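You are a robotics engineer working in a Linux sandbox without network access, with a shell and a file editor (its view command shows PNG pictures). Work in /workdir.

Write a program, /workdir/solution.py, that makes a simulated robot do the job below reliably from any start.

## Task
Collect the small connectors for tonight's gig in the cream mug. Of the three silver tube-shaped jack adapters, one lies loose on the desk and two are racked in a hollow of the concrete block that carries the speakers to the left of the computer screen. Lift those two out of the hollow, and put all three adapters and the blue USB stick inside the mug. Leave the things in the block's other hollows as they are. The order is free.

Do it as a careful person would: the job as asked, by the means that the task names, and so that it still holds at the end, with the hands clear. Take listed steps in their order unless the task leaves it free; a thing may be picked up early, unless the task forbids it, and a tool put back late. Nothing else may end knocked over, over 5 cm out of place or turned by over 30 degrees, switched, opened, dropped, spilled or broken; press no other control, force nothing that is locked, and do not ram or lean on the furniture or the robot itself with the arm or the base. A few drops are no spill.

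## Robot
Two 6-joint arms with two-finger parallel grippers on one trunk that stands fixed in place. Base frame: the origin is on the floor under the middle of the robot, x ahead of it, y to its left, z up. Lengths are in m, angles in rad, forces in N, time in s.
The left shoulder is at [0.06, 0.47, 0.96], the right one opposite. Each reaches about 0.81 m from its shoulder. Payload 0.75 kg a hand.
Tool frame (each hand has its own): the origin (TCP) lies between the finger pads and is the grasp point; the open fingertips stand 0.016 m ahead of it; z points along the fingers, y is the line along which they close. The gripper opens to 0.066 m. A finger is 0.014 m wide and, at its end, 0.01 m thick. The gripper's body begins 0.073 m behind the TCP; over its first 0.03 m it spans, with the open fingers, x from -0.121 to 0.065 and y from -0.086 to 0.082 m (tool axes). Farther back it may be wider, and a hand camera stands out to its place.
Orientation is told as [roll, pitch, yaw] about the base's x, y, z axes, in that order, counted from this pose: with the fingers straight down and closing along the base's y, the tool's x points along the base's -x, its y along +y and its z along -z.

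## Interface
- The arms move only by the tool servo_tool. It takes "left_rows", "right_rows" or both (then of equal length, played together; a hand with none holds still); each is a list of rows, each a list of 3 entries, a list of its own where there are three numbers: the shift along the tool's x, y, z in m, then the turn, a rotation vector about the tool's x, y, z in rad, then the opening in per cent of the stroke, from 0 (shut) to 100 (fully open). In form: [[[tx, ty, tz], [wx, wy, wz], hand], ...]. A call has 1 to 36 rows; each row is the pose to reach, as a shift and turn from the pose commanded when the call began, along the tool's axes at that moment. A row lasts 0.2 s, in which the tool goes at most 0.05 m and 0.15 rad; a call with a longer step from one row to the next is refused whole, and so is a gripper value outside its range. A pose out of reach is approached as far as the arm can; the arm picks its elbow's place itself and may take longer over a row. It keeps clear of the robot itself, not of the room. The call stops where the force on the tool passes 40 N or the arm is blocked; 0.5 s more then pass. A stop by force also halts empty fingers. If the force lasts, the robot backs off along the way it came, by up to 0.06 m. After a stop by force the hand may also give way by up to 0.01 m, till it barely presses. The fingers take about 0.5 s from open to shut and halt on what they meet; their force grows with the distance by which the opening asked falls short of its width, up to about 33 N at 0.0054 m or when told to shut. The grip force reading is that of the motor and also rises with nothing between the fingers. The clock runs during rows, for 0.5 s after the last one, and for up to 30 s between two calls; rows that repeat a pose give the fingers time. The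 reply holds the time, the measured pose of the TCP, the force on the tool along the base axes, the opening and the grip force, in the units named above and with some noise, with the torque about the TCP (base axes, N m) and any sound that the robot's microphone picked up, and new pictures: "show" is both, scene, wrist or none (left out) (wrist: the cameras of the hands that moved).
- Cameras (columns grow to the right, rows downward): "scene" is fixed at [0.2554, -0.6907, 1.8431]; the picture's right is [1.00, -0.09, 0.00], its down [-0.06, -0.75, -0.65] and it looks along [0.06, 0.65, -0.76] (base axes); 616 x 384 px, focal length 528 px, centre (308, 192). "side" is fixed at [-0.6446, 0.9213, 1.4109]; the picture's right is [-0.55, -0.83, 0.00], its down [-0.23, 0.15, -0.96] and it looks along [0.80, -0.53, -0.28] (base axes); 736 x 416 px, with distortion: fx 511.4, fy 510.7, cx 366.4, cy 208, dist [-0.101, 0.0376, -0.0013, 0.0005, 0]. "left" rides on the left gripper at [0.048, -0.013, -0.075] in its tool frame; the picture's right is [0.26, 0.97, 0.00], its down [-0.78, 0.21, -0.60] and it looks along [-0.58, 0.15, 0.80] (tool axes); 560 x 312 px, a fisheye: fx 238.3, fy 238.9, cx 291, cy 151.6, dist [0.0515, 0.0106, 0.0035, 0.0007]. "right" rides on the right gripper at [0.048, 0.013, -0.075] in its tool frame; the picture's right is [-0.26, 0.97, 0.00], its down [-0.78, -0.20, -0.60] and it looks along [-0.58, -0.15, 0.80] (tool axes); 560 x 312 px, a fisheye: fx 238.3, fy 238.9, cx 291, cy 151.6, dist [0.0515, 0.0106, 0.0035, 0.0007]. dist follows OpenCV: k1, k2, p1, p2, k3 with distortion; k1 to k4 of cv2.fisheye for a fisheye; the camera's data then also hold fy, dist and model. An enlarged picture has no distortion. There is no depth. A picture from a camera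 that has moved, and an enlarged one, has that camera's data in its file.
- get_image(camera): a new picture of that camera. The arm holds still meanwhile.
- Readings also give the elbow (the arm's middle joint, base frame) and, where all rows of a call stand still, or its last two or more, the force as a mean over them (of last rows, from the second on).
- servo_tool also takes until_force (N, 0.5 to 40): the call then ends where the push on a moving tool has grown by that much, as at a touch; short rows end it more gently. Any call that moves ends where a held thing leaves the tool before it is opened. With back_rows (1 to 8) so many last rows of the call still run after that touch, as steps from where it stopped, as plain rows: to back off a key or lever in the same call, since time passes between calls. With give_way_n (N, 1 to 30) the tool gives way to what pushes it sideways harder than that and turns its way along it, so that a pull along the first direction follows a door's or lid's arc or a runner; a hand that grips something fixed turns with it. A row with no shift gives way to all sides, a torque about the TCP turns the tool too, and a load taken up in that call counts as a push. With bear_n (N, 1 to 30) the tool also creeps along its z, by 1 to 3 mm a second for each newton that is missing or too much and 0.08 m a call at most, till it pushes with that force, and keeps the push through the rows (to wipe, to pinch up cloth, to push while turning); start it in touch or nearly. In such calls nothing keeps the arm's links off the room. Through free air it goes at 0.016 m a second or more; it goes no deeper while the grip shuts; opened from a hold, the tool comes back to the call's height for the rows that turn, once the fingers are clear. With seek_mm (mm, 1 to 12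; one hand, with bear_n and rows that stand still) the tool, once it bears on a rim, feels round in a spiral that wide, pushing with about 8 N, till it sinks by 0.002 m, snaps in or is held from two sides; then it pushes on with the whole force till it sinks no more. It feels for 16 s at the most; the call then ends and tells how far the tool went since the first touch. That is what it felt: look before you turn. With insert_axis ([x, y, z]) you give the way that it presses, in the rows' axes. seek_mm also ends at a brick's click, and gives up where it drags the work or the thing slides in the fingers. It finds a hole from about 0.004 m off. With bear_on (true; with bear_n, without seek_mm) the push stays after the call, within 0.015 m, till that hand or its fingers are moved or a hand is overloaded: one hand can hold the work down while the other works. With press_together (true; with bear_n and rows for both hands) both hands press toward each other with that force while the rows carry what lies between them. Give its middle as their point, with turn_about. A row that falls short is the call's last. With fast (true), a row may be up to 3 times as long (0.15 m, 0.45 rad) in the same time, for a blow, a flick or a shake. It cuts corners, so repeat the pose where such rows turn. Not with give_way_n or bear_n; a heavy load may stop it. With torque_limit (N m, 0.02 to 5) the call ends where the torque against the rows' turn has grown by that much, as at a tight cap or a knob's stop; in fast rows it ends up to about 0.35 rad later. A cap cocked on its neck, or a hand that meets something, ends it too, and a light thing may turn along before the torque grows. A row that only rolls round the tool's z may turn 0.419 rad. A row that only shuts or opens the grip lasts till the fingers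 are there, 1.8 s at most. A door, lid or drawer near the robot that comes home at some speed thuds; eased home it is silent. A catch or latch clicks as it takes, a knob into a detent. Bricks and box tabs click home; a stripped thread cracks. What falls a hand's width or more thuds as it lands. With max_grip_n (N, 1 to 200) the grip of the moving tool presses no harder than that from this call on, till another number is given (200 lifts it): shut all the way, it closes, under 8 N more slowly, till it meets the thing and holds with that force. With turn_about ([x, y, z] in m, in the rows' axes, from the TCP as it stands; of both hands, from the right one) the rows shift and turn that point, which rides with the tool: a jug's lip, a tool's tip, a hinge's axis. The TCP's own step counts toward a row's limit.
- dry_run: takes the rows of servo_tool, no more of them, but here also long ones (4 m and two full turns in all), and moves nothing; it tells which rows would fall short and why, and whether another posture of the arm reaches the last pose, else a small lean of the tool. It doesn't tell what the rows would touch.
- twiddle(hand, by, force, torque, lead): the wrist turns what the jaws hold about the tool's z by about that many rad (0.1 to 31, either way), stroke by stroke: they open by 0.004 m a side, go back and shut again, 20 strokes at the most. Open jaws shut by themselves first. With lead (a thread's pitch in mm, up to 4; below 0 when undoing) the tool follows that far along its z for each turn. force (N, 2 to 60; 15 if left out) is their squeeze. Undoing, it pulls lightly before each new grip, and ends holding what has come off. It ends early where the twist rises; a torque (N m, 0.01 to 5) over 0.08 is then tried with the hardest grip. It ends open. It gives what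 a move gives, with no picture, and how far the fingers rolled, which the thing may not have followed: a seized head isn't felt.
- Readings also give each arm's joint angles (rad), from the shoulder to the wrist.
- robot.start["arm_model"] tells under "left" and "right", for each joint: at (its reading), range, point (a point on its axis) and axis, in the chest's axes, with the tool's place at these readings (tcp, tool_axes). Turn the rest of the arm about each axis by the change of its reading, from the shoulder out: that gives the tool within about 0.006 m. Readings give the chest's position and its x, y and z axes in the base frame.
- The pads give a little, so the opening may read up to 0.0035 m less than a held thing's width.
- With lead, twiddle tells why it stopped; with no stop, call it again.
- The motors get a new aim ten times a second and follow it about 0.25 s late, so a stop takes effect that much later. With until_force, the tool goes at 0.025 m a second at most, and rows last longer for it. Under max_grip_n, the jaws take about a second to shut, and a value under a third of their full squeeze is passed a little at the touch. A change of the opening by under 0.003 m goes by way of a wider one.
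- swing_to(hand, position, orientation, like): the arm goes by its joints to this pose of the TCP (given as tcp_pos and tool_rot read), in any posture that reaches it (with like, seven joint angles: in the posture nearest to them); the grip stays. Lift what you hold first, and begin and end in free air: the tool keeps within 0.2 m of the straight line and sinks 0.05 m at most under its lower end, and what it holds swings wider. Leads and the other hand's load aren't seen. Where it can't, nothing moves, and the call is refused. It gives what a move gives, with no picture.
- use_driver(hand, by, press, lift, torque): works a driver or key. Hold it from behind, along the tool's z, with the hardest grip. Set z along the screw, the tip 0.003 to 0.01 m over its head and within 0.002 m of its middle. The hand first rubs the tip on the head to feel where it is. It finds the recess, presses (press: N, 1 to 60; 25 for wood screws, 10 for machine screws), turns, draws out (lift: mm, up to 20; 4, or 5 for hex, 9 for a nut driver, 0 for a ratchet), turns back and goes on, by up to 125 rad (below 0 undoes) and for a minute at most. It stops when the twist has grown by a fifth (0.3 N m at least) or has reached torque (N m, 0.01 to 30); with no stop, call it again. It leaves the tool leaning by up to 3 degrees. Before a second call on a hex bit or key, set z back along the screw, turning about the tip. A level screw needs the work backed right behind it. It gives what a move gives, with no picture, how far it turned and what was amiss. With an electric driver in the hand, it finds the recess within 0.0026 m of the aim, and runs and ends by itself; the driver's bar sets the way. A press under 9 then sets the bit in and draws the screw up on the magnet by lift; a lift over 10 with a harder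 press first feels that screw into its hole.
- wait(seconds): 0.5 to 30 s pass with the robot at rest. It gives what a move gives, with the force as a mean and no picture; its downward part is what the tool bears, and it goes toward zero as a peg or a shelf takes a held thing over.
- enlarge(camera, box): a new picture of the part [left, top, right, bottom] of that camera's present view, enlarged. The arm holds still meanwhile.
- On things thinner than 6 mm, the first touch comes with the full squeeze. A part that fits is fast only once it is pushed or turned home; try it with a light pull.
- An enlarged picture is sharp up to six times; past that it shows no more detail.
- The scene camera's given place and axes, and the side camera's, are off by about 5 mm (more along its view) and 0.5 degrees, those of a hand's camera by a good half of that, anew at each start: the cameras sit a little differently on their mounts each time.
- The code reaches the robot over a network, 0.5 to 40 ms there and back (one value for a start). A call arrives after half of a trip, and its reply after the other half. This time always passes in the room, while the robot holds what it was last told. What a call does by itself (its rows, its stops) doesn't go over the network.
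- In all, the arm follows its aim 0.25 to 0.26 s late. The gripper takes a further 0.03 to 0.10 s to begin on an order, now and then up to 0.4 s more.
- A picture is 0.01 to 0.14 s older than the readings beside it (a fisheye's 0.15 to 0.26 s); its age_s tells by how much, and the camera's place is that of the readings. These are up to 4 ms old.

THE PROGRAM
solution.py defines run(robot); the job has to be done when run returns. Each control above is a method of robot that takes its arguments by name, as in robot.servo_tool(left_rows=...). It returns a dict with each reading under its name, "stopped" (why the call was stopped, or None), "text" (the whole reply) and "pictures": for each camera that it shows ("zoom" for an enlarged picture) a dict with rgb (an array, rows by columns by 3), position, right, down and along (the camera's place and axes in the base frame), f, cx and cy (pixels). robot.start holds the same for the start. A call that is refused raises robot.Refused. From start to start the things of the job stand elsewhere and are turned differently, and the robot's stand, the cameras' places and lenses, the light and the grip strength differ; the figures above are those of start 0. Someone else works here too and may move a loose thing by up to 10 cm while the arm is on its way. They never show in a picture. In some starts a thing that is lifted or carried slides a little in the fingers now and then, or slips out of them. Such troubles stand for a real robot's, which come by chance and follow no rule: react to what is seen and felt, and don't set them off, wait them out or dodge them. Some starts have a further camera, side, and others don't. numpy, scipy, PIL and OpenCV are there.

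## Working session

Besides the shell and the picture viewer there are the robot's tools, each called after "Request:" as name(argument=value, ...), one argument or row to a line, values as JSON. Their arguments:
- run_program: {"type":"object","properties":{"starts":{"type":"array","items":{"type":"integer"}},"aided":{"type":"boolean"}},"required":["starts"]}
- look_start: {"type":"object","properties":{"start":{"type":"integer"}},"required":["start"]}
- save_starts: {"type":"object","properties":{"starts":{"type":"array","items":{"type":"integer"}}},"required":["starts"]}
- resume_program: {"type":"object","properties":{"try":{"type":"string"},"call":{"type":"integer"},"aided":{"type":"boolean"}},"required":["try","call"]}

Start 0 reads:
time: 0.0
left_tcp_pos: [0.3573, 0.6808, 1.0688]
left_tool_rot: [-0.021, 0.031, 0.002]
left_force: [0.6, 0.6, 0.0]
left_ft_torque: [-0.01, -0.01, 0.01]
left_opening: 0.066
left_gripper_force: 0.1
left_joint angles: [-0.616, 0.042, 0.0, 1.492, -0.002, 1.646, -0.614]
left_elbow: [0.118, 0.5131, 1.2582]
right_tcp_pos: [0.2599, -0.129, 1.1025]
right_tool_rot: [-0.009, 0.004, 0.0]
right_force: [0.0, -0.3, -0.7]
right_ft_torque: [0.06, -0.07, -0.02]
right_opening: 0.0657
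right_gripper_force: 0.1
right_joint angles: [1.042, 0.143, 0.0, 1.246, -0.002, 1.761, 1.04]
right_elbow: [0.1091, -0.3819, 1.2475]
chest position: [-0.0, 0.0001, 0.96]
chest axes: [[1.0, 0.0, 0.0], [0.0, 1.0, 0.0], [0.0, 0.0, 1.0]]
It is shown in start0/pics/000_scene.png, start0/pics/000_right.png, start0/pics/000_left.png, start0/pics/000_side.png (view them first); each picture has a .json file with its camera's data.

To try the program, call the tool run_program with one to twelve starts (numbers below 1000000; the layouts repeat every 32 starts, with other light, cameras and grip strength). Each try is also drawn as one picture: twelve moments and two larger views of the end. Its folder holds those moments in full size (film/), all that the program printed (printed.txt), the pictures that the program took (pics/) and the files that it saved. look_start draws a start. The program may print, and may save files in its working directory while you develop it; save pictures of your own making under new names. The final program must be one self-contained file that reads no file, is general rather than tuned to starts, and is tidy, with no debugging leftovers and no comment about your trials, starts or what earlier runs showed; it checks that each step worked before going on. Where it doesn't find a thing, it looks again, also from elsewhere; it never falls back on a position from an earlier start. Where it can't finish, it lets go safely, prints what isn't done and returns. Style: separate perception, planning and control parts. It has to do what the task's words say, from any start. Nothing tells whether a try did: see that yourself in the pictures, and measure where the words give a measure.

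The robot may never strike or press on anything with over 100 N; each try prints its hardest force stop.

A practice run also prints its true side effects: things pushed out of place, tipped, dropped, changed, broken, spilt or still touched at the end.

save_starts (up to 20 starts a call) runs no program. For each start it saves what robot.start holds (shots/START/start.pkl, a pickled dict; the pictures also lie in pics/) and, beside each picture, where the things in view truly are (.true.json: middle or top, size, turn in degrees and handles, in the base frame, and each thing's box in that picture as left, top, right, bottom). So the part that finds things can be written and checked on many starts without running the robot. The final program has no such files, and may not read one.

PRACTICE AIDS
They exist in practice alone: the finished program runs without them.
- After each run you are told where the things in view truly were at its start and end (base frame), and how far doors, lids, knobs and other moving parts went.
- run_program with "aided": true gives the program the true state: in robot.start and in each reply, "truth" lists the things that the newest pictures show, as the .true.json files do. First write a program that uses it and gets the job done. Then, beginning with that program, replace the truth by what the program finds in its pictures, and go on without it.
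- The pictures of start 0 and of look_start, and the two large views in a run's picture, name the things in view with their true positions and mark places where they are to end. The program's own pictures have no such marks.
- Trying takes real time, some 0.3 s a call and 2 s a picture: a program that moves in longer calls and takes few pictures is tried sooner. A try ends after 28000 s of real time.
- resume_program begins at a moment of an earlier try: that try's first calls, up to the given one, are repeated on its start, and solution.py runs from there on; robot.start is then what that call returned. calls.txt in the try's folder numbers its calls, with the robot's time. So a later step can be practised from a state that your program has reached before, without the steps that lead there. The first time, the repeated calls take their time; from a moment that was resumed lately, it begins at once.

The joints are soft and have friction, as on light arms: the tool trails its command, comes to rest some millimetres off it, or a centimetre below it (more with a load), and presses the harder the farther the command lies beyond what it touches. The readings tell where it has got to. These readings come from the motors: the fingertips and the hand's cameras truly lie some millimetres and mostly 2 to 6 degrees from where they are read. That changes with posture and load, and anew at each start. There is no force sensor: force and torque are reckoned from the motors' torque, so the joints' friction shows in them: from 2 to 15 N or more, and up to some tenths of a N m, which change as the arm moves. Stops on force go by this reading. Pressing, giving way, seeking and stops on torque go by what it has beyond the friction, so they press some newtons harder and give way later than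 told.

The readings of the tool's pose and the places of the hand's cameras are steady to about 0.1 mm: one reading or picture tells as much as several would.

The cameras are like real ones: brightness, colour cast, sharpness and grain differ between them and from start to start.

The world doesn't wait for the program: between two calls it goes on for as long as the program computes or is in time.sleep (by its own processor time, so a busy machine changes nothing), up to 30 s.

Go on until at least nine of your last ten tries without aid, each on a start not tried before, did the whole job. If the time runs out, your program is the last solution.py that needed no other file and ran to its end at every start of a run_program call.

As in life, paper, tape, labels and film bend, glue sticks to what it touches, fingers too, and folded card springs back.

```bash
cd /workdir; ls -laR . | head -50; cat start0/pics/*.json; nproc; free -g; python3 -V; pip list 2>/dev/null
```

```text
.:
total 16
drwxr-xr-x  4 agent agent 4096 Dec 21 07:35 .
drwxr-xr-x 22 root  root  4096 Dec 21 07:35 ..
drwxr-xr-x  2 agent agent 4096 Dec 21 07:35 pics
drwxr-xr-x  3 agent agent 4096 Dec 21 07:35 start0

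./pics:
total 8
drwxr-xr-x 2 agent agent 4096 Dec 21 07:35 .
drwxr-xr-x 4 agent agent 4096 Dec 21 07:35 ..

./start0:
total 12
drwxr-xr-x 3 agent agent 4096 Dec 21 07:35 .
drwxr-xr-x 4 agent agent 4096 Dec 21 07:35 ..
drwxr-xr-x 2 agent agent 4096 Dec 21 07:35 pics

./start0/pics:
total 1268
drwxr-xr-x 2 agent agent   4096 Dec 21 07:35 .
drwxr-xr-x 3 agent agent   4096 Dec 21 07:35 ..
-rw-r--r-- 1 agent agent    272 Jan  1  1970 000_left.json
-rw-r--r-- 1 agent agent 210848 Jan  1  1970 000_left.png
-rw-r--r-- 1 agent agent    276 Jan  1  1970 000_right.json
-rw-r--r-- 1 agent agent 260303 Jan  1  1970 000_right.png
-rw-r--r-- 1 agent agent    197 Jan  1  1970 000_scene.json
-rw-r--r-- 1 agent agent 346153 Jan  1  1970 000_scene.png
-rw-r--r-- 1 agent agent    278 Jan  1  1970 000_side.json
-rw-r--r-- 1 agent agent 450453 Jan  1  1970 000_side.png
{"position": [0.3112, 0.6702, 1.1446], "right": [-0.2578, 0.9661, -0.0109], "down": [0.793, 0.2179, 0.5689], "along": [0.5519, 0.138, -0.8224], "f": 238.3, "cx": 291.0, "cy": 151.6, "fy": 238.9, "dist": [0.0515, 0.0106, 0.0035, 0.0007], "model": "fisheye", "age_s": 0.196}{"position": [0.2121, -0.1168, 1.1775], "right": [0.2563, 0.9665, -0.0085], "down": [0.7772, -0.2008, 0.5964], "along": [0.5748, -0.1595, -0.8026], "f": 238.3, "cx": 291.0, "cy": 151.6, "fy": 238.9, "dist": [0.0515, 0.0106, 0.0035, 0.0007], "model": "fisheye", "age_s": 0.194}{"position": [0.2554, -0.6907, 1.8431], "right": [0.9963, -0.0854, 0.0], "down": [-0.0646, -0.7543, -0.6534], "along": [0.0558, 0.651, -0.757], "f": 527.5, "cx": 308.0, "cy": 192.0, "age_s": 0.108}{"position": [-0.6446, 0.9213, 1.4109], "right": [-0.5521, -0.8338, 0.0], "down": [-0.2329, 0.1542, -0.9602], "along": [0.8006, -0.5301, -0.2793], "f": 511.4, "cx": 366.4, "cy": 208.0, "fy": 510.7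, "dist": [-0.101, 0.0376, -0.0013, 0.0005, 0], "model": "radial", "age_s": 0.084}2
               total        used        free      shared  buff/cache   available
Mem:               3           0           3           0           0           3
Swap:              0           0           0
Python 3.13.15
```

View /workdir/start0/pics/000_scene.png

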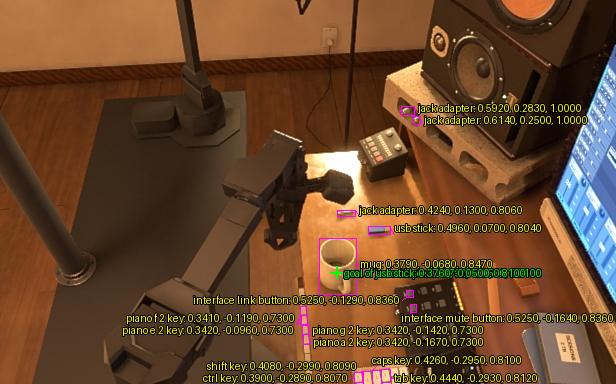

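View /workdir/start0/pics/000_right.png

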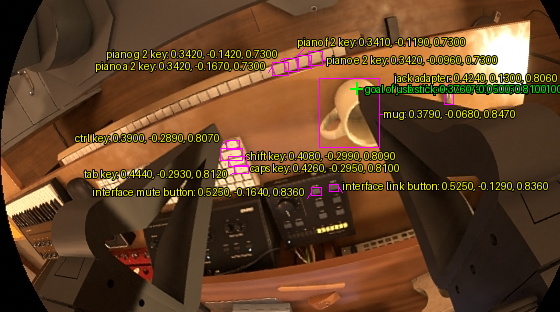

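View /workdir/start0/pics/000_left.png

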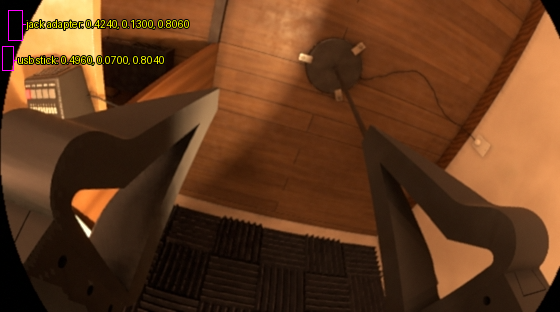

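View /workdir/start0/pics/000_side.png

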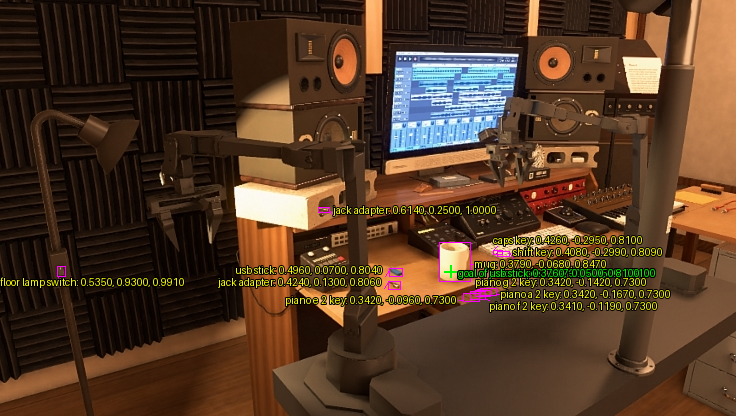

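Request:
save_starts(
  starts=[0,1,2,3,4,5,6,7,8,9,10,11,12,13,14,15],
)

```text
shots/0: start.pkl, pics/000_scene.true.json, pics/000_right.true.json, pics/000_left.true.json, pics/000_side.true.json
shots/1: start.pkl, pics/000_scene.true.json, pics/000_right.true.json, pics/000_left.true.json, pics/000_side.true.json
shots/2: start.pkl, pics/000_scene.true.json, pics/000_right.true.json, pics/000_left.true.json, pics/000_side.true.json
shots/3: start.pkl, pics/000_scene.true.json, pics/000_right.true.json, pics/000_left.true.json, pics/000_side.true.json
shots/4: start.pkl, pics/000_scene.true.json, pics/000_right.true.json, pics/000_left.true.json, pics/000_side.true.json
shots/5: start.pkl, pics/000_scene.true.json, pics/000_right.true.json, pics/000_left.true.json, pics/000_side.true.json
shots/6: start.pkl, pics/000_scene.true.json, pics/000_right.true.json, pics/000_left.true.json, pics/000_side.true.json
shots/7: start.pkl, pics/000_scene.true.json, pics/000_right.true.json, pics/000_left.true.json, pics/000_side.true.json
shots/8: start.pkl, pics/000_scene.true.json, pics/000_right.true.json, pics/000_left.true.json, pics/000_side.true.json
shots/9: start.pkl, pics/000_scene.true.json, pics/000_right.true.json, pics/000_left.true.json, pics/000_side.true.json
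shots/10: start.pkl, pics/000_scene.true.json, pics/000_right.true.json, pics/000_left.true.json, pics/000_side.true.json
shots/11: start.pkl, pics/000_scene.true.json, pics/000_right.true.json, pics/000_left.true.json, pics/000_side.true.json
shots/12: start.pkl, pics/000_scene.true.json, pics/000_right.true.json, pics/000_left.true.json, pics/000_side.true.json
shots/13: start.pkl, pics/000_scene.true.json, pics/000_right.true.json, pics/000_left.true.json, pics/000_side.true.json
shots/14: start.pkl, pics/000_scene.true.json, pics/000_right.true.json, pics/000_left.true.json, pics/000_side.true.json
shots/15: start.pkl, pics/000_scene.true.json, pics/000_right.true.json, pics/000_left.true.json, pics/000_side.true.json
```

```bash
cd /workdir; ls -R shots/0; cat shots/0/pics/000_scene.true.json; echo; python3 -c "
import pickle
d=pickle.load(open('shots/0/start.pkl','rb'))
for k,v in d.items():
    if k=='pictures':
        for c,p in v.items(): print(c,{a:(b.shape if a=='rgb' else b) for a,b in p.items()})
    else: print(k,':',v)
"
```

```text
shots/0:
pics
start.pkl

shots/0/pics:
000_left.json
000_left.png
000_left.true.json
000_right.json
000_right.png
000_right.true.json
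000_scene.json
000_scene.png
000_scene.true.json
000_side.json
000_side.png
000_side.true.json
{"time_s": 0.0, "things": [{"name": "jack adapter", "centre": [0.592, 0.283, 1.0], "size": [0.013, 0.011, 0.048], "yaw": -58.0, "tilt": 90, "foot_top_z": [0.994, 1.005], "box": [401, 106, 414, 115]}, {"name": "mug", "centre": [0.379, -0.068, 0.847], "size": [0.116, 0.078, 0.095], "yaw": -79.0, "tilt": 0, "foot_top_z": [0.8, 0.895], "handles": [[0.39, -0.12, 0.855]], "box": [319, 238, 356, 294]}, {"name": "jack adapter", "centre": [0.614, 0.25, 1.0], "size": [0.013, 0.011, 0.048], "yaw": -60.0, "tilt": 90, "foot_top_z": [0.994, 1.005], "box": [413, 116, 420, 124]}, {"name": "jack adapter", "centre": [0.424, 0.13, 0.806], "size": [0.013, 0.011, 0.048], "yaw": -90.0, "tilt": 90, "foot_top_z": [0.8, 0.811], "box": [337, 210, 355, 216]}, {"name": "usb stick", "centre": [0.496, 0.07, 0.804], "size": [0.018, 0.009, 0.052], "yaw": -90.0, "tilt": 90, "foot_top_z": [0.8, 0.809], "box": [368, 226, 390, 234]}, {"name": "floor lamp switch", "centre": [0.535, 0.93, 0.991], "moves": "turns", "axis": [0.0, 1.0, 0.0], "pivot": [0.537, 0.93, 0.99], "now": 24.0, "shut_open": [0.0, 24.0]}, {"name": "ctrl key", "centre": [0.39, -0.289, 0.807], "moves": "slides", "axis": [0.09, 0.0, -1.0], "now": -0.0, "shut_open": [0.0, 0.002], "box": [354, 372, 362, 382]}, {"name": "shift key", "centre": [0.408, -0.299, 0.809], "moves": "slides", "axis": [0.09, 0.0, -1.0], "now": -0.0, "shut_open": [0.0, 0.002], "box": [363, 371, 372, 384]}, {"name": "caps key", "centre": [0.426, -0.295, 0.81], "moves": "slides", "axis": [0.09, 0.0, -1.0], "now": -0.0, "shut_open": [0.0, 0.002], "box": [372, 370, 381, 384]}, {"name": "interface link button", "centre": [0.525, -0.129, 0.836], "moves": "slides", "axis": [0.2, 0.0, -0.98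], "now": -0.0, "shut_open": [0.0, 0.002], "box": [406, 290, 413, 297]}, {"name": "interface mute button", "centre": [0.525, -0.164, 0.836], "moves": "slides", "axis": [0.2, 0.0, -0.98], "now": -0.0, "shut_open": [0.0, 0.002], "box": [410, 304, 416, 312]}, {"name": "tab key", "centre": [0.444, -0.293, 0.812], "moves": "slides", "axis": [0.09, 0.0, -1.0], "now": -0.0, "shut_open": [0.0, 0.002], "box": [381, 369, 390, 382]}, {"name": "piano g 2 key", "centre": [0.342, -0.142, 0.73], "moves": "turns", "axis": [0.0, -1.0, 0.0], "pivot": [0.483, -0.143, 0.738], "now": -0.0, "shut_open": [0.0, 3.0], "box": [302, 324, 308, 334]}, {"name": "piano f 2 key", "centre": [0.341, -0.119, 0.73], "moves": "turns", "axis": [0.0, -1.0, 0.0], "pivot": [0.483, -0.119, 0.738], "now": -0.0, "shut_open": [0.0, 3.0], "box": [301, 315, 307, 325]}, {"name": "piano a 2 key", "centre": [0.342, -0.167, 0.73], "moves": "turns", "axis": [0.0, -1.0, 0.0], "pivot": [0.483, -0.166, 0.738], "now": -0.0, "shut_open": [0.0, 3.0], "box": [303, 334, 309, 344]}, {"name": "piano e 2 key", "centre": [0.342, -0.096, 0.73], "moves": "turns", "axis": [0.0, -1.0, 0.0], "pivot": [0.483, -0.096, 0.738], "now": -0.0, "shut_open": [0.0, 3.0], "box": [300, 306, 306, 315]}]}
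stopped : None
text : time: 0.0
left_tcp_pos: [0.3573, 0.6808, 1.0688]
left_tool_rot: [-0.021, 0.031, 0.002]
left_force: [0.6, 0.6, 0.0]
left_ft_torque: [-0.01, -0.01, 0.01]
left_opening: 0.066
left_gripper_force: 0.1
left_joint angles: [-0.616, 0.042, 0.0, 1.492, -0.002, 1.646, -0.614]
left_elbow: [0.118, 0.5131, 1.2582]
right_tcp_pos: [0.2599, -0.129, 1.1025]
right_tool_rot: [-0.009, 0.004, 0.0]
right_force: [0.0, -0.3, -0.7]
right_ft_torque: [0.06, -0.07, -0.02]
right_opening: 0.0657
right_gripper_force: 0.1
right_joint angles: [1.042, 0.143, 0.0, 1.246, -0.002, 1.761, 1.04]
right_elbow: [0.1091, -0.3819, 1.2475]
chest position: [-0.0, 0.0001, 0.96]
chest axes: [[1.0, 0.0, 0.0], [0.0, 1.0, 0.0], [0.0, 0.0, 1.0]]
time : 0.0
left_tcp_pos : [0.3573, 0.6808, 1.0688]
left_tool_rot : [-0.021, 0.031, 0.002]
left_force : [0.6, 0.6, 0.0]
left_ft_torque : [-0.01, -0.01, 0.01]
left_opening : 0.066
left_gripper_force : 0.1
left_joint angles : [-0.616, 0.042, 0.0, 1.492, -0.002, 1.646, -0.614]
left_elbow : [0.118, 0.5131, 1.2582]
right_tcp_pos : [0.2599, -0.129, 1.1025]
right_tool_rot : [-0.009, 0.004, 0.0]
right_force : [0.0, -0.3, -0.7]
right_ft_torque : [0.06, -0.07, -0.02]
right_opening : 0.0657
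right_gripper_force : 0.1
right_joint angles : [1.042, 0.143, 0.0, 1.246, -0.002, 1.761, 1.04]
right_elbow : [0.1091, -0.3819, 1.2475]
chest position : [-0.0, 0.0001, 0.96]
chest axes : [[1.0, 0.0, 0.0], [0.0, 1.0, 0.0], [0.0, 0.0, 1.0]]
scene {'position': array([ 0.2554, -0.6907,  1.8431]), 'right': array([ 0.9963, -0.0854,  0.    ]), 'down': array([-0.0646, -0.7543, -0.6534]), 'along': array([ 0.0558,  0.651 , -0.757 ]), 'f': 527.5, 'cx': 308.0, 'cy': 192.0, 'age_s': 0.108, 'rgb': (384, 616, 3)}
right {'position': array([ 0.2121, -0.1168,  1.1775]), 'right': array([ 0.2563,  0.9665, -0.0085]), 'down': array([ 0.7772, -0.2008,  0.5964]), 'along': array([ 0.5748, -0.1595, -0.8026]), 'f': 238.3, 'cx': 291.0, 'cy': 151.6, 'fy': 238.9, 'dist': array([0.0515, 0.0106, 0.0035, 0.0007]), 'model': 'fisheye', 'age_s': 0.194, 'rgb': (312, 560, 3)}
left {'position': array([0.3112, 0.6702, 1.1446]), 'right': array([-0.2578,  0.9661, -0.0109]), 'down': array([0.793 , 0.2179, 0.5689]), 'along': array([ 0.5519,  0.138 , -0.8224]), 'f': 238.3, 'cx': 291.0, 'cy': 151.6, 'fy': 238.9, 'dist': array([0.0515, 0.0106, 0.0035, 0.0007]), 'model': 'fisheye', 'age_s': 0.196, 'rgb': (312, 560, 3)}
side {'position': array([-0.6446,  0.9213,  1.4109]), 'right': array([-0.5521, -0.8338,  0.    ]), 'down': array([-0.2329,  0.1542, -0.9602]), 'along': array([ 0.8006, -0.5301, -0.2793]), 'f': 511.4, 'cx': 366.4, 'cy': 208.0, 'fy': 510.7, 'dist': array([-0.101 ,  0.0376, -0.0013,  0.0005,  0.    ]), 'model': 'radial', 'age_s': 0.084, 'rgb': (416, 736, 3)}
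arm_model : {'left': {'at': [-0.6161, 0.04224, 0.0, 1.49173, -0.00175, 1.64532, -0.61488], 'range': [[-3.05433, 3.05433], [-1.81514, 1.22173], [0.0, 0.0], [0.03491, 3.10669], [-3.05433, 3.05433], [-1.8326, 2.19911], [-3.05433, 3.05433]], 'point': [[0.06, 0.47, -0.0481], [0.06, 0.47, 0.0], [0.06, 0.47, 0.0], [0.1189, 0.5117, 0.2972], [0.282, 0.6272, 0.3046], [0.3636, 0.6849, 0.3083], [0.3603, 0.6828, 0.2036]], 'axis': [[0.0, 0.0, -1.0], [-0.5778, 0.8162, 0.0], [0.0, 0.0, 0.0], [-0.5778, 0.8162, 0.0], [-0.8156, -0.5774, -0.0369], [-0.5779, 0.8161, 0.0017], [0.0318, 0.0204, 0.9993]], 'slides': [False, False, False, False, False, False, False], 'tcp': [0.3573, 0.6809, 0.1087], 'tool_axes': [[-0.9995, -0.0018, 0.031], [-0.0024, 0.9998, -0.0204], [-0.031, -0.0204, -0.9993]]}, 'right': {'at': [1.04161, 0.14382, 0.0, 1.24599, -0.00122, 1.76156, 1.04022], 'range': [[-3.05433, 3.05433], [-1.81514, 1.22173], [0.0, 0.0], [0.03491, 3.10669], [-3.05433, 3.05433], [-1.8326, 2.19911], [-3.05433, 3.05433]], 'point': [[0.06, -0.47, -0.048], [0.06, -0.47, 0.0], [0.06, -0.47, 0.0], [0.1115, -0.382, 0.2884], [0.2108, -0.2122, 0.3243], [0.2605, -0.1273, 0.3423], [0.2601, -0.1282, 0.2376]], 'axis': [[0.0, 0.0, 1.0], [-0.8632, 0.5049, 0.0], [0.0, 0.0, 0.0], [-0.8632, 0.5049, 0.0], [0.4966, 0.8491, 0.1799], [-0.8631, 0.5051, -0.0012], [-0.0039, -0.0091, -1.0]], 'slides': [False, False, False, False, False, False, False], 'tcp': [0.2598, -0.1291, 0.1426], 'tool_axes': [[-1.0, -0.0004, 0.0031], [-0.0004, 1.0, -0.0091], [-0.0031, -0.0091, -1.0]]}}
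```

Request:
save_starts(
  starts=[16,17,18,19,20,21,22,23,24,25,26,27,28,29,30,31],
)

```text
shots/16: start.pkl, pics/000_scene.true.json, pics/000_right.true.json, pics/000_left.true.json, pics/000_side.true.json
shots/17: start.pkl, pics/000_scene.true.json, pics/000_right.true.json, pics/000_left.true.json, pics/000_side.true.json
shots/18: start.pkl, pics/000_scene.true.json, pics/000_right.true.json, pics/000_left.true.json, pics/000_side.true.json
shots/19: start.pkl, pics/000_scene.true.json, pics/000_right.true.json, pics/000_left.true.json, pics/000_side.true.json
shots/20: start.pkl, pics/000_scene.true.json, pics/000_right.true.json, pics/000_left.true.json, pics/000_side.true.json
shots/21: start.pkl, pics/000_scene.true.json, pics/000_right.true.json, pics/000_left.true.json, pics/000_side.true.json
shots/22: start.pkl, pics/000_scene.true.json, pics/000_right.true.json, pics/000_left.true.json, pics/000_side.true.json
shots/23: start.pkl, pics/000_scene.true.json, pics/000_right.true.json, pics/000_left.true.json, pics/000_side.true.json
shots/24: start.pkl, pics/000_scene.true.json, pics/000_right.true.json, pics/000_left.true.json, pics/000_side.true.json
shots/25: start.pkl, pics/000_scene.true.json, pics/000_right.true.json, pics/000_left.true.json, pics/000_side.true.json
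shots/26: start.pkl, pics/000_scene.true.json, pics/000_right.true.json, pics/000_left.true.json, pics/000_side.true.json
shots/27: start.pkl, pics/000_scene.true.json, pics/000_right.true.json, pics/000_left.true.json, pics/000_side.true.json
shots/28: start.pkl, pics/000_scene.true.json, pics/000_right.true.json, pics/000_left.true.json, pics/000_side.true.json
shots/29: start.pkl, pics/000_scene.true.json, pics/000_right.true.json, pics/000_left.true.json, pics/000_side.true.json
shots/30: start.pkl, pics/000_scene.true.json, pics/000_right.true.json, pics/000_left.true.json, pics/000_side.true.json
shots/31: start.pkl, pics/000_scene.true.json, pics/000_right.true.json, pics/000_left.true.json, pics/000_side.true.json
```

```bash
cd /workdir; cat > summ.py <<'E'
import pickle,json,glob,numpy as np
for s in range(32):
    d=pickle.load(open(f'shots/{s}/start.pkl','rb'))
    th={}
    seen=[]
    for f in glob.glob(f'shots/{s}/pics/*.true.json'):
        for t in json.load(open(f))['things']:
            if 'size' in t:
                k=(t['name'],tuple(t['centre']))
                if k not in seen: seen.append(k); th[k]=t
    print('==',s,list(d['pictures']),'L',d['left_tcp_pos'],'R',d['right_tcp_pos'],'chest',d['chest position'], 'scene',d['pictures']['scene']['position'],d['pictures']['scene']['f'],d['pictures']['scene']['rgb'].shape)
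    for k in sorted(th):
        t=th[k]; print('    ',t['name'],t['centre'],t['size'],t['yaw'],t['tilt'],t['foot_top_z'],t.get('handles',''))
E
python3 summ.py
```

```text
== 0 ['scene', 'right', 'left', 'side'] L [0.3573, 0.6808, 1.0688] R [0.2599, -0.129, 1.1025] chest [-0.0, 0.0001, 0.96] scene [ 0.2554 -0.6907  1.8431] 527.5 (384, 616, 3)
     jack adapter [0.424, 0.13, 0.806] [0.013, 0.011, 0.048] -90.0 90 [0.8, 0.811] 
     jack adapter [0.592, 0.283, 1.0] [0.013, 0.011, 0.048] -58.0 90 [0.994, 1.005] 
     jack adapter [0.614, 0.25, 1.0] [0.013, 0.011, 0.048] -60.0 90 [0.994, 1.005] 
     mug [0.379, -0.068, 0.847] [0.116, 0.078, 0.095] -79.0 0 [0.8, 0.895] [[0.39, -0.12, 0.855]]
     usb stick [0.496, 0.07, 0.804] [0.018, 0.009, 0.052] -90.0 90 [0.8, 0.809] 
== 1 ['scene', 'right', 'left', 'side'] L [0.2991, 0.7459, 1.0712] R [0.2831, -0.0619, 1.0806] chest [-0.0001, 0.0001, 0.9599] scene [ 0.5933 -0.4166  1.5041] 459.1 (384, 616, 3)
     jack adapter [0.524, 0.13, 0.806] [0.013, 0.011, 0.048] -90.0 90 [0.8, 0.811] 
     jack adapter [0.692, 0.283, 1.0] [0.013, 0.011, 0.048] -58.0 90 [0.994, 1.005] 
     jack adapter [0.714, 0.25, 1.0] [0.013, 0.011, 0.048] -60.0 90 [0.994, 1.005] 
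     mug [0.464, 0.033, 0.847] [0.116, 0.078, 0.095] -85.0 0 [0.8, 0.895] [[0.469, -0.02, 0.855]]
     usb stick [0.596, 0.07, 0.804] [0.018, 0.009, 0.052] -90.0 90 [0.8, 0.809] 
== 2 ['scene', 'right', 'left', 'side'] L [0.2815, 0.753, 1.1026] R [0.2838, -0.0588, 1.0805] chest [-0.0002, 0.0003, 0.96] scene [-0.3281  0.7701  1.9443] 527.5 (384, 616, 3)
     jack adapter [0.474, 0.18, 0.806] [0.013, 0.011, 0.048] -90.0 90 [0.8, 0.811] 
     jack adapter [0.642, 0.333, 1.0] [0.013, 0.011, 0.048] -58.0 90 [0.994, 1.005] 
     jack adapter [0.664, 0.3, 1.0] [0.013, 0.011, 0.048] -60.0 90 [0.994, 1.005] 
     mug [0.426, 0.073, 0.847] [0.116, 0.078, 0.095] 24.0 0 [0.8, 0.895] [[0.476, 0.095, 0.855]]
     usb stick [0.546, 0.12, 0.804] [0.018, 0.009, 0.052] -90.0 90 [0.8, 0.809] 
== 3 ['scene', 'right', 'left', 'side'] L [0.3615, 0.6757, 1.071] R [0.3601, -0.2642, 1.0815] chest [-0.0001, -0.0, 0.96] scene [ 0.2302 -0.3247  1.7403] 527.5 (384, 616, 3)
     jack adapter [0.474, 0.13, 0.806] [0.013, 0.011, 0.048] -90.0 90 [0.8, 0.811] 
     jack adapter [0.642, 0.283, 1.0] [0.013, 0.011, 0.048] -58.0 90 [0.994, 1.005] 
     jack adapter [0.664, 0.25, 1.0] [0.013, 0.011, 0.048] -60.0 90 [0.994, 1.005] 
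     mug [0.461, -0.057, 0.847] [0.116, 0.078, 0.095] 33.0 0 [0.8, 0.895] [[0.506, -0.028, 0.855]]
     usb stick [0.546, 0.07, 0.804] [0.018, 0.009, 0.052] -90.0 90 [0.8, 0.809] 
== 4 ['scene', 'right', 'left', 'side'] L [0.3158, 0.7307, 1.0699] R [0.2641, -0.1192, 1.0819] chest [-0.0001, 0.0001, 0.9601] scene [ 0.1383 -0.2026  1.7157] 527.5 (384, 616, 3)
     jack adapter [0.474, 0.13, 0.806] [0.013, 0.011, 0.048] -90.0 90 [0.8, 0.811] 
     jack adapter [0.642, 0.283, 1.0] [0.013, 0.011, 0.048] -58.0 90 [0.994, 1.005] 
     jack adapter [0.664, 0.25, 1.0] [0.013, 0.011, 0.048] -60.0 90 [0.994, 1.005] 
     mug [0.446, 0.039, 0.847] [0.116, 0.078, 0.095] 91.0 0 [0.8, 0.895] [[0.444, 0.092, 0.855]]
     usb stick [0.546, 0.07, 0.804] [0.018, 0.009, 0.052] -90.0 90 [0.8, 0.809] 
== 5 ['scene', 'right', 'left', 'side'] L [0.3532, 0.6873, 1.067] R [0.3087, -0.1739, 1.122] chest [0.0, 0.0, 0.9601] scene [0.0271 0.6142 1.7617] 527.5 (384, 616, 3)
     jack adapter [0.424, 0.18, 0.806] [0.013, 0.011, 0.048] -90.0 90 [0.8, 0.811] 
     jack adapter [0.592, 0.333, 1.0] [0.013, 0.011, 0.048] -58.0 90 [0.994, 1.005] 
     jack adapter [0.614, 0.3, 1.0] [0.013, 0.011, 0.048] -60.0 90 [0.994, 1.005] 
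     mug [0.397, -0.054, 0.847] [0.116, 0.078, 0.095] -154.0 0 [0.8, 0.895] [[0.349, -0.077, 0.855]]
     usb stick [0.496, 0.12, 0.804] [0.018, 0.009, 0.052] -90.0 90 [0.8, 0.809] 
== 6 ['scene', 'right', 'left', 'side'] L [0.348, 0.6944, 1.0701] R [0.2637, -0.1204, 1.0813] chest [0.0001, -0.0, 0.9598] scene [ 0.2708 -0.4416  1.5332] 527.5 (384, 616, 3)
     jack adapter [0.524, 0.13, 0.806] [0.013, 0.011, 0.048] -90.0 90 [0.8, 0.811] 
     jack adapter [0.692, 0.283, 1.0] [0.013, 0.011, 0.048] -58.0 90 [0.994, 1.005] 
     jack adapter [0.714, 0.25, 1.0] [0.013, 0.011, 0.048] -60.0 90 [0.994, 1.005] 
     mug [0.488, -0.03, 0.847] [0.116, 0.078, 0.095] 132.0 0 [0.8, 0.895] [[0.452, 0.01, 0.855]]
     usb stick [0.596, 0.07, 0.804] [0.018, 0.009, 0.052] -90.0 90 [0.8, 0.809] 
== 7 ['scene', 'right', 'left', 'side'] L [0.3706, 0.6614, 1.0681] R [0.3394, -0.284, 1.1048] chest [-0.0001, 0.0003, 0.9599] scene [-0.0065  0.6311  1.7161] 437.8 (384, 616, 3)
     jack adapter [0.474, 0.13, 0.806] [0.013, 0.011, 0.048] -90.0 90 [0.8, 0.811] 
     jack adapter [0.642, 0.283, 1.0] [0.013, 0.011, 0.048] -58.0 90 [0.994, 1.005] 
     jack adapter [0.664, 0.25, 1.0] [0.013, 0.011, 0.048] -60.0 90 [0.994, 1.005] 
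     mug [0.4, -0.062, 0.847] [0.116, 0.078, 0.095] 56.0 0 [0.8, 0.895] [[0.43, -0.018, 0.855]]
     usb stick [0.546, 0.07, 0.804] [0.018, 0.009, 0.052] -90.0 90 [0.8, 0.809] 
== 8 ['scene', 'right', 'left', 'side'] L [0.2114, 0.6933, 1.1492] R [0.3003, -0.4703, 1.1584] chest [0.0001, -0.0001, 0.9599] scene [ 0.3792 -0.5539  1.8701] 527.5 (384, 616, 3)
     jack adapter [0.424, 0.08, 0.806] [0.013, 0.011, 0.048] -90.0 90 [0.8, 0.811] 
     jack adapter [0.592, 0.233, 1.0] [0.013, 0.011, 0.048] -58.0 90 [0.994, 1.005] 
     jack adapter [0.614, 0.2, 1.0] [0.013, 0.011, 0.048] -60.0 90 [0.994, 1.005] 
     mug [0.343, 0.056, 0.847] [0.116, 0.078, 0.095] 88.0 0 [0.8, 0.895] [[0.345, 0.109, 0.855]]
     usb stick [0.496, 0.02, 0.804] [0.018, 0.009, 0.052] -90.0 90 [0.8, 0.809] 
== 9 ['scene', 'right', 'left', 'side'] L [0.3012, 0.7441, 1.07] R [0.2744, -0.0932, 1.1126] chest [0.0001, -0.0001, 0.9601] scene [ 0.5271 -0.3891  1.6242] 527.5 (384, 616, 3)
     jack adapter [0.524, 0.18, 0.806] [0.013, 0.011, 0.048] -90.0 90 [0.8, 0.811] 
     jack adapter [0.692, 0.333, 1.0] [0.013, 0.011, 0.048] -58.0 90 [0.994, 1.005] 
     jack adapter [0.714, 0.3, 1.0] [0.013, 0.011, 0.048] -60.0 90 [0.994, 1.005] 
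     mug [0.485, 0.039, 0.847] [0.116, 0.078, 0.095] -140.0 0 [0.8, 0.895] [[0.445, 0.004, 0.855]]
     usb stick [0.596, 0.12, 0.804] [0.018, 0.009, 0.052] -90.0 90 [0.8, 0.809] 
== 10 ['scene', 'right', 'left', 'side'] L [0.3115, 0.7343, 1.0699] R [0.2717, -0.1008, 1.0803] chest [-0.0, -0.0, 0.9602] scene [ 0.4622 -0.3482  1.6343] 527.5 (384, 616, 3)
     jack adapter [0.474, 0.13, 0.806] [0.013, 0.011, 0.048] -90.0 90 [0.8, 0.811] 
     jack adapter [0.642, 0.283, 1.0] [0.013, 0.011, 0.048] -58.0 90 [0.994, 1.005] 
     jack adapter [0.664, 0.25, 1.0] [0.013, 0.011, 0.048] -60.0 90 [0.994, 1.005] 
     mug [0.428, 0.01, 0.847] [0.116, 0.078, 0.095] -62.0 0 [0.8, 0.895] [[0.453, -0.037, 0.855]]
     usb stick [0.546, 0.07, 0.804] [0.018, 0.009, 0.052] -90.0 90 [0.8, 0.809] 
== 11 ['scene', 'right', 'left', 'side'] L [0.3358, 0.7083, 1.0678] R [0.2705, -0.1039, 1.0813] chest [0.0001, 0.0001, 0.9599] scene [-0.2293  0.6557  1.6085] 481.5 (384, 616, 3)
     jack adapter [0.424, 0.13, 0.806] [0.013, 0.011, 0.048] -90.0 90 [0.8, 0.811] 
     jack adapter [0.592, 0.283, 1.0] [0.013, 0.011, 0.048] -58.0 90 [0.994, 1.005] 
     jack adapter [0.614, 0.25, 1.0] [0.013, 0.011, 0.048] -60.0 90 [0.994, 1.005] 
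     mug [0.386, -0.008, 0.847] [0.116, 0.078, 0.095] 15.0 0 [0.8, 0.895] [[0.438, 0.005, 0.855]]
     usb stick [0.496, 0.07, 0.804] [0.018, 0.009, 0.052] -90.0 90 [0.8, 0.809] 
== 12 ['scene', 'right', 'left', 'side'] L [0.3503, 0.6906, 1.0679] R [0.2662, -0.1151, 1.0815] chest [0.0001, 0.0001, 0.9599] scene [ 0.1588 -0.1689  1.773 ] 479.5 (384, 616, 3)
     jack adapter [0.524, 0.13, 0.806] [0.013, 0.011, 0.048] -90.0 90 [0.8, 0.811] 
     jack adapter [0.692, 0.283, 1.0] [0.013, 0.011, 0.048] -58.0 90 [0.994, 1.005] 
     jack adapter [0.714, 0.25, 1.0] [0.013, 0.011, 0.048] -60.0 90 [0.994, 1.005] 
     mug [0.456, -0.052, 0.847] [0.116, 0.078, 0.095] -32.0 0 [0.8, 0.895] [[0.502, -0.08, 0.855]]
     usb stick [0.596, 0.07, 0.804] [0.018, 0.009, 0.052] -90.0 90 [0.8, 0.809] 
== 13 ['scene', 'right', 'left', 'side'] L [0.2645, 0.6433, 1.1134] R [0.3079, -0.1756, 1.1209] chest [0.0, 0.0, 0.9601] scene [-0.1877  0.7322  1.9751] 527.5 (384, 616, 3)
     jack adapter [0.474, 0.13, 0.806] [0.013, 0.011, 0.048] -90.0 90 [0.8, 0.811] 
     jack adapter [0.642, 0.283, 1.0] [0.013, 0.011, 0.048] -58.0 90 [0.994, 1.005] 
     jack adapter [0.664, 0.25, 1.0] [0.013, 0.011, 0.048] -60.0 90 [0.994, 1.005] 
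     mug [0.456, -0.02, 0.847] [0.116, 0.078, 0.095] 177.0 0 [0.8, 0.895] [[0.403, -0.018, 0.855]]
     usb stick [0.546, 0.07, 0.804] [0.018, 0.009, 0.052] -90.0 90 [0.8, 0.809] 
== 14 ['scene', 'right', 'left', 'side'] L [0.344, 0.6985, 1.0675] R [0.3142, -0.1636, 1.1011] chest [0.0, 0.0001, 0.9599] scene [ 0.4834 -0.4683  1.5439] 527.5 (384, 616, 3)
     jack adapter [0.474, 0.13, 0.806] [0.013, 0.011, 0.048] -90.0 90 [0.8, 0.811] 
     jack adapter [0.642, 0.283, 1.0] [0.013, 0.011, 0.048] -58.0 90 [0.994, 1.005] 
     jack adapter [0.664, 0.25, 1.0] [0.013, 0.011, 0.048] -60.0 90 [0.994, 1.005] 
     mug [0.409, -0.044, 0.847] [0.116, 0.078, 0.095] -131.0 0 [0.8, 0.895] [[0.374, -0.084, 0.855]]
     usb stick [0.546, 0.07, 0.804] [0.018, 0.009, 0.052] -90.0 90 [0.8, 0.809] 
== 15 ['scene', 'right', 'left', 'side'] L [0.312, 0.7342, 1.07] R [0.2795, -0.0784, 1.0807] chest [0.0, 0.0001, 0.9598] scene [-0.096   0.6607  1.7154] 527.5 (384, 616, 3)
     jack adapter [0.474, 0.13, 0.806] [0.013, 0.011, 0.048] -90.0 90 [0.8, 0.811] 
     jack adapter [0.642, 0.283, 1.0] [0.013, 0.011, 0.048] -58.0 90 [0.994, 1.005] 
     jack adapter [0.664, 0.25, 1.0] [0.013, 0.011, 0.048] -60.0 90 [0.994, 1.005] 
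     mug [0.393, 0.007, 0.847] [0.116, 0.078, 0.095] -74.0 0 [0.8, 0.895] [[0.408, -0.045, 0.855]]
     usb stick [0.546, 0.07, 0.804] [0.018, 0.009, 0.052] -90.0 90 [0.8, 0.809] 
== 16 ['scene', 'right', 'left', 'side'] L [0.145, 0.7256, 1.1508] R [0.3008, -0.4697, 1.1583] chest [-0.0001, -0.0, 0.9601] scene [-0.1778  0.6935  1.8115] 424.5 (384, 616, 3)
     jack adapter [0.524, 0.48, 0.806] [0.013, 0.011, 0.048] -90.0 90 [0.8, 0.811] 
     jack adapter [0.692, 0.633, 1.0] [0.013, 0.011, 0.048] -58.0 90 [0.994, 1.005] 
     jack adapter [0.714, 0.6, 1.0] [0.013, 0.011, 0.048] -60.0 90 [0.994, 1.005] 
     mug [0.477, 0.374, 0.847] [0.116, 0.078, 0.095] -111.0 0 [0.8, 0.895] [[0.458, 0.324, 0.855]]
     usb stick [0.596, 0.42, 0.804] [0.018, 0.009, 0.052] -90.0 90 [0.8, 0.809] 
     wrist rest [0.496, -0.433, 0.812] [0.114, 0.112, 0.025] -90.0 0 [0.8, 0.825] 
== 17 ['scene', 'right', 'left', 'side'] L [0.2924, 0.7505, 1.0707] R [0.2809, -0.0731, 1.1139] chest [-0.0001, -0.0, 0.9599] scene [ 0.4452 -0.2664  1.7026] 527.5 (384, 616, 3)
     jack adapter [0.474, 0.13, 0.806] [0.013, 0.011, 0.048] -90.0 90 [0.8, 0.811] 
     jack adapter [0.642, 0.283, 1.0] [0.013, 0.011, 0.048] -58.0 90 [0.994, 1.005] 
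     jack adapter [0.664, 0.25, 1.0] [0.013, 0.011, 0.048] -60.0 90 [0.994, 1.005] 
     mug [0.415, 0.053, 0.847] [0.116, 0.078, 0.095] 3.0 0 [0.8, 0.895] [[0.468, 0.055, 0.855]]
     usb stick [0.546, 0.07, 0.804] [0.018, 0.009, 0.052] -90.0 90 [0.8, 0.809] 
== 18 ['scene', 'right', 'left', 'side'] L [0.327, 0.7184, 1.0688] R [0.2729, -0.0983, 1.0811] chest [-0.0001, 0.0, 0.9599] scene [-0.2192  0.6565  1.5793] 488.1 (384, 616, 3)
     jack adapter [0.474, 0.18, 0.806] [0.013, 0.011, 0.048] -90.0 90 [0.8, 0.811] 
     jack adapter [0.642, 0.333, 1.0] [0.013, 0.011, 0.048] -58.0 90 [0.994, 1.005] 
     jack adapter [0.664, 0.3, 1.0] [0.013, 0.011, 0.048] -60.0 90 [0.994, 1.005] 
     mug [0.417, 0.019, 0.847] [0.116, 0.078, 0.095] 95.0 0 [0.8, 0.895] [[0.413, 0.072, 0.855]]
     usb stick [0.546, 0.12, 0.804] [0.018, 0.009, 0.052] -90.0 90 [0.8, 0.809] 
== 19 ['scene', 'right', 'left', 'side'] L [0.3294, 0.716, 1.0702] R [0.3131, -0.1658, 1.0818] chest [-0.0001, -0.0001, 0.9599] scene [ 0.7323 -0.3779  1.5612] 481.7 (384, 616, 3)
     jack adapter [0.474, 0.13, 0.806] [0.013, 0.011, 0.048] -90.0 90 [0.8, 0.811] 
     jack adapter [0.642, 0.283, 1.0] [0.013, 0.011, 0.048] -58.0 90 [0.994, 1.005] 
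     jack adapter [0.664, 0.25, 1.0] [0.013, 0.011, 0.048] -60.0 90 [0.994, 1.005] 
     mug [0.399, -0.004, 0.847] [0.116, 0.078, 0.095] -4.0 0 [0.8, 0.895] [[0.452, -0.008, 0.855]]
     usb stick [0.546, 0.07, 0.804] [0.018, 0.009, 0.052] -90.0 90 [0.8, 0.809] 
== 20 ['scene', 'right', 'left', 'side'] L [0.2936, 0.299, 1.1571] R [0.3008, -0.4704, 1.1586] chest [-0.0001, 0.0001, 0.96] scene [ 0.2928 -0.645   1.7563] 527.5 (384, 616, 3)
     jack adapter [0.574, 0.23, 0.806] [0.013, 0.011, 0.048] -90.0 90 [0.8, 0.811] 
     jack adapter [0.742, 0.383, 1.0] [0.013, 0.011, 0.048] -58.0 90 [0.994, 1.005] 
     jack adapter [0.764, 0.35, 1.0] [0.013, 0.011, 0.048] -60.0 90 [0.994, 1.005] 
     mug [0.556, 0.077, 0.847] [0.116, 0.078, 0.095] 113.0 0 [0.8, 0.895] [[0.535, 0.127, 0.855]]
     usb stick [0.646, 0.17, 0.804] [0.018, 0.009, 0.052] -90.0 90 [0.8, 0.809] 
== 21 ['scene', 'right', 'left', 'side'] L [0.3703, 0.6637, 1.0987] R [0.3063, -0.178, 1.0816] chest [-0.0, 0.0, 0.9599] scene [ 0.4699 -0.4813  1.5677] 527.5 (384, 616, 3)
     jack adapter [0.424, 0.13, 0.806] [0.013, 0.011, 0.048] -90.0 90 [0.8, 0.811] 
     jack adapter [0.592, 0.283, 1.0] [0.013, 0.011, 0.048] -58.0 90 [0.994, 1.005] 
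     jack adapter [0.614, 0.25, 1.0] [0.013, 0.011, 0.048] -60.0 90 [0.994, 1.005] 
     mug [0.403, -0.078, 0.847] [0.116, 0.078, 0.095] 169.0 0 [0.8, 0.895] [[0.351, -0.068, 0.855]]
     usb stick [0.496, 0.07, 0.804] [0.018, 0.009, 0.052] -90.0 90 [0.8, 0.809] 
== 22 ['scene', 'right', 'left', 'side'] L [0.3154, 0.7304, 1.0671] R [0.2679, -0.1107, 1.0817] chest [-0.0001, -0.0001, 0.96] scene [ 0.5701 -0.4391  1.559 ] 527.5 (384, 616, 3)
     jack adapter [0.524, 0.18, 0.806] [0.013, 0.011, 0.048] -90.0 90 [0.8, 0.811] 
     jack adapter [0.692, 0.333, 1.0] [0.013, 0.011, 0.048] -58.0 90 [0.994, 1.005] 
     jack adapter [0.714, 0.3, 1.0] [0.013, 0.011, 0.048] -60.0 90 [0.994, 1.005] 
     mug [0.471, 0.029, 0.847] [0.116, 0.078, 0.095] 159.0 0 [0.8, 0.895] [[0.421, 0.049, 0.855]]
     usb stick [0.596, 0.12, 0.804] [0.018, 0.009, 0.052] -90.0 90 [0.8, 0.809] 
== 23 ['scene', 'right', 'left', 'side'] L [0.3466, 0.6957, 1.0702] R [0.3021, -0.184, 1.1249] chest [0.0001, 0.0002, 0.96] scene [ 0.4458 -0.4869  1.5638] 527.5 (384, 616, 3)
     jack adapter [0.474, 0.13, 0.806] [0.013, 0.011, 0.048] -90.0 90 [0.8, 0.811] 
     jack adapter [0.642, 0.283, 1.0] [0.013, 0.011, 0.048] -58.0 90 [0.994, 1.005] 
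     jack adapter [0.664, 0.25, 1.0] [0.013, 0.011, 0.048] -60.0 90 [0.994, 1.005] 
     mug [0.446, -0.023, 0.847] [0.116, 0.078, 0.095] 128.0 0 [0.8, 0.895] [[0.413, 0.019, 0.855]]
     usb stick [0.546, 0.07, 0.804] [0.018, 0.009, 0.052] -90.0 90 [0.8, 0.809] 
== 24 ['scene', 'right', 'left', 'side'] L [0.3887, 0.6289, 1.0681] R [0.3029, -0.2888, 1.1634] chest [0.0002, -0.0, 0.9599] scene [-0.0561 -0.5196  1.4633] 527.5 (384, 616, 3)
     jack adapter [0.424, 0.08, 0.806] [0.013, 0.011, 0.048] -90.0 90 [0.8, 0.811] 
     jack adapter [0.592, 0.233, 1.0] [0.013, 0.011, 0.048] -58.0 90 [0.994, 1.005] 
     jack adapter [0.614, 0.2, 1.0] [0.013, 0.011, 0.048] -60.0 90 [0.994, 1.005] 
     mug [0.375, -0.115, 0.847] [0.116, 0.078, 0.095] -18.0 0 [0.8, 0.895] [[0.426, -0.132, 0.855]]
     usb stick [0.496, 0.02, 0.804] [0.018, 0.009, 0.052] -90.0 90 [0.8, 0.809] 
== 25 ['scene', 'right', 'left', 'side'] L [0.2846, 0.0582, 1.0805] R [0.3379, -0.2473, 1.1029] chest [-0.0, -0.0001, 0.9599] scene [ 0.4281 -0.6484  1.397 ] 527.5 (384, 616, 3)
     jack adapter [0.524, 0.13, 0.806] [0.013, 0.011, 0.048] -90.0 90 [0.8, 0.811] 
     jack adapter [0.692, 0.283, 1.0] [0.013, 0.011, 0.048] -58.0 90 [0.994, 1.005] 
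     jack adapter [0.714, 0.25, 1.0] [0.013, 0.011, 0.048] -60.0 90 [0.994, 1.005] 
     mug [0.48, -0.059, 0.847] [0.116, 0.078, 0.095] 102.0 0 [0.8, 0.895] [[0.469, -0.007, 0.855]]
     usb stick [0.596, 0.07, 0.804] [0.018, 0.009, 0.052] -90.0 90 [0.8, 0.809] 
== 26 ['scene', 'right', 'left', 'side'] L [0.3232, 0.7224, 1.0674] R [0.2728, -0.0983, 1.0811] chest [-0.0, 0.0, 0.96] scene [ 0.3499 -0.3911  1.5996] 527.5 (384, 616, 3)
     jack adapter [0.424, 0.13, 0.806] [0.013, 0.011, 0.048] -90.0 90 [0.8, 0.811] 
     jack adapter [0.592, 0.283, 1.0] [0.013, 0.011, 0.048] -58.0 90 [0.994, 1.005] 
     jack adapter [0.614, 0.25, 1.0] [0.013, 0.011, 0.048] -60.0 90 [0.994, 1.005] 
     mug [0.38, -0.001, 0.847] [0.116, 0.078, 0.095] -156.0 0 [0.8, 0.895] [[0.331, -0.023, 0.855]]
     usb stick [0.496, 0.07, 0.804] [0.018, 0.009, 0.052] -90.0 90 [0.8, 0.809] 
== 27 ['scene', 'right', 'left', 'side'] L [0.3281, 0.7169, 1.0652] R [0.2751, -0.0911, 1.0806] chest [0.0001, 0.0001, 0.9599] scene [-0.0066  0.8322  1.6335] 418.4 (384, 616, 3)
     jack adapter [0.474, 0.18, 0.806] [0.013, 0.011, 0.048] -90.0 90 [0.8, 0.811] 
     jack adapter [0.642, 0.333, 1.0] [0.013, 0.011, 0.048] -58.0 90 [0.994, 1.005] 
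     jack adapter [0.664, 0.3, 1.0] [0.013, 0.011, 0.048] -60.0 90 [0.994, 1.005] 
     mug [0.447, 0.015, 0.847] [0.116, 0.078, 0.095] 107.0 0 [0.8, 0.895] [[0.431, 0.066, 0.855]]
     usb stick [0.546, 0.12, 0.804] [0.018, 0.009, 0.052] -90.0 90 [0.8, 0.809] 
== 28 ['scene', 'right', 'left', 'side'] L [0.3603, 0.677, 1.0661] R [0.2875, -0.2075, 1.1324] chest [-0.0, 0.0001, 0.9599] scene [ 0.4422 -0.4051  1.692 ] 527.5 (384, 616, 3)
     jack adapter [0.474, 0.13, 0.806] [0.013, 0.011, 0.048] -90.0 90 [0.8, 0.811] 
     jack adapter [0.642, 0.283, 1.0] [0.013, 0.011, 0.048] -58.0 90 [0.994, 1.005] 
     jack adapter [0.664, 0.25, 1.0] [0.013, 0.011, 0.048] -60.0 90 [0.994, 1.005] 
     mug [0.456, -0.056, 0.847] [0.116, 0.078, 0.095] 30.0 0 [0.8, 0.895] [[0.503, -0.029, 0.855]]
     usb stick [0.546, 0.07, 0.804] [0.018, 0.009, 0.052] -90.0 90 [0.8, 0.809] 
== 29 ['scene', 'right', 'left', 'side'] L [0.3276, 0.7195, 1.1046] R [0.2692, -0.1063, 1.0812] chest [0.0, 0.0001, 0.96] scene [ 0.5433 -0.3152  1.6878] 527.5 (384, 616, 3)
     jack adapter [0.474, 0.13, 0.806] [0.013, 0.011, 0.048] -90.0 90 [0.8, 0.811] 
     jack adapter [0.642, 0.283, 1.0] [0.013, 0.011, 0.048] -58.0 90 [0.994, 1.005] 
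     jack adapter [0.664, 0.25, 1.0] [0.013, 0.011, 0.048] -60.0 90 [0.994, 1.005] 
     mug [0.419, 0.01, 0.847] [0.116, 0.078, 0.095] 29.0 0 [0.8, 0.895] [[0.466, 0.035, 0.855]]
     usb stick [0.546, 0.07, 0.804] [0.018, 0.009, 0.052] -90.0 90 [0.8, 0.809] 
== 30 ['scene', 'right', 'left', 'side'] L [0.3319, 0.7138, 1.0702] R [0.3154, -0.1607, 1.1068] chest [-0.0001, 0.0, 0.9601] scene [-0.0316 -0.3804  1.4746] 522.8 (384, 616, 3)
     jack adapter [0.424, 0.13, 0.806] [0.013, 0.011, 0.048] -90.0 90 [0.8, 0.811] 
     jack adapter [0.592, 0.283, 1.0] [0.013, 0.011, 0.048] -58.0 90 [0.994, 1.005] 
     jack adapter [0.614, 0.25, 1.0] [0.013, 0.011, 0.048] -60.0 90 [0.994, 1.005] 
     mug [0.355, -0.003, 0.847] [0.116, 0.078, 0.095] 172.0 0 [0.8, 0.895] [[0.302, 0.004, 0.855]]
     usb stick [0.496, 0.07, 0.804] [0.018, 0.009, 0.052] -90.0 90 [0.8, 0.809] 
== 31 ['scene', 'right', 'left', 'side'] L [0.2517, 0.6588, 1.1207] R [0.2661, -0.116, 1.1218] chest [0.0, 0.0, 0.96] scene [-0.076   0.5866  1.7006] 527.5 (384, 616, 3)
     jack adapter [0.474, 0.23, 0.806] [0.013, 0.011, 0.048] -90.0 90 [0.8, 0.811] 
     jack adapter [0.642, 0.383, 1.0] [0.013, 0.011, 0.048] -58.0 90 [0.994, 1.005] 
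     jack adapter [0.664, 0.35, 1.0] [0.013, 0.011, 0.048] -60.0 90 [0.994, 1.005] 
     mug [0.409, -0.004, 0.847] [0.116, 0.078, 0.095] -67.0 0 [0.8, 0.895] [[0.43, -0.054, 0.855]]
     usb stick [0.546, 0.17, 0.804] [0.018, 0.009, 0.052] -90.0 90 [0.8, 0.809] 
```

```bash
cd /workdir; mkdir -p tmp; cat > mont.py <<'E'
import pickle,sys,cv2,numpy as np
def load(s): return pickle.load(open(f'shots/{s}/start.pkl','rb'))
for name,rng in (('a',range(0,9)),('b',range(9,18)),('c',range(18,27)),('d',range(27,32))):
    ims=[]
    for s in rng:
        im=load(s)['pictures']['scene']['rgb'][:,:,::-1].copy()
        cv2.putText(im,str(s),(5,25),0,1,(0,255,0),2); ims.append(im)
    while len(ims)%3: ims.append(ims[0]*0)
    cv2.imwrite(f'tmp/scene_{name}.png',np.vstack([np.hstack(ims[i:i+3]) for i in range(0,len(ims),3)]))
E
python3 mont.py
```

```text
(no output)
```

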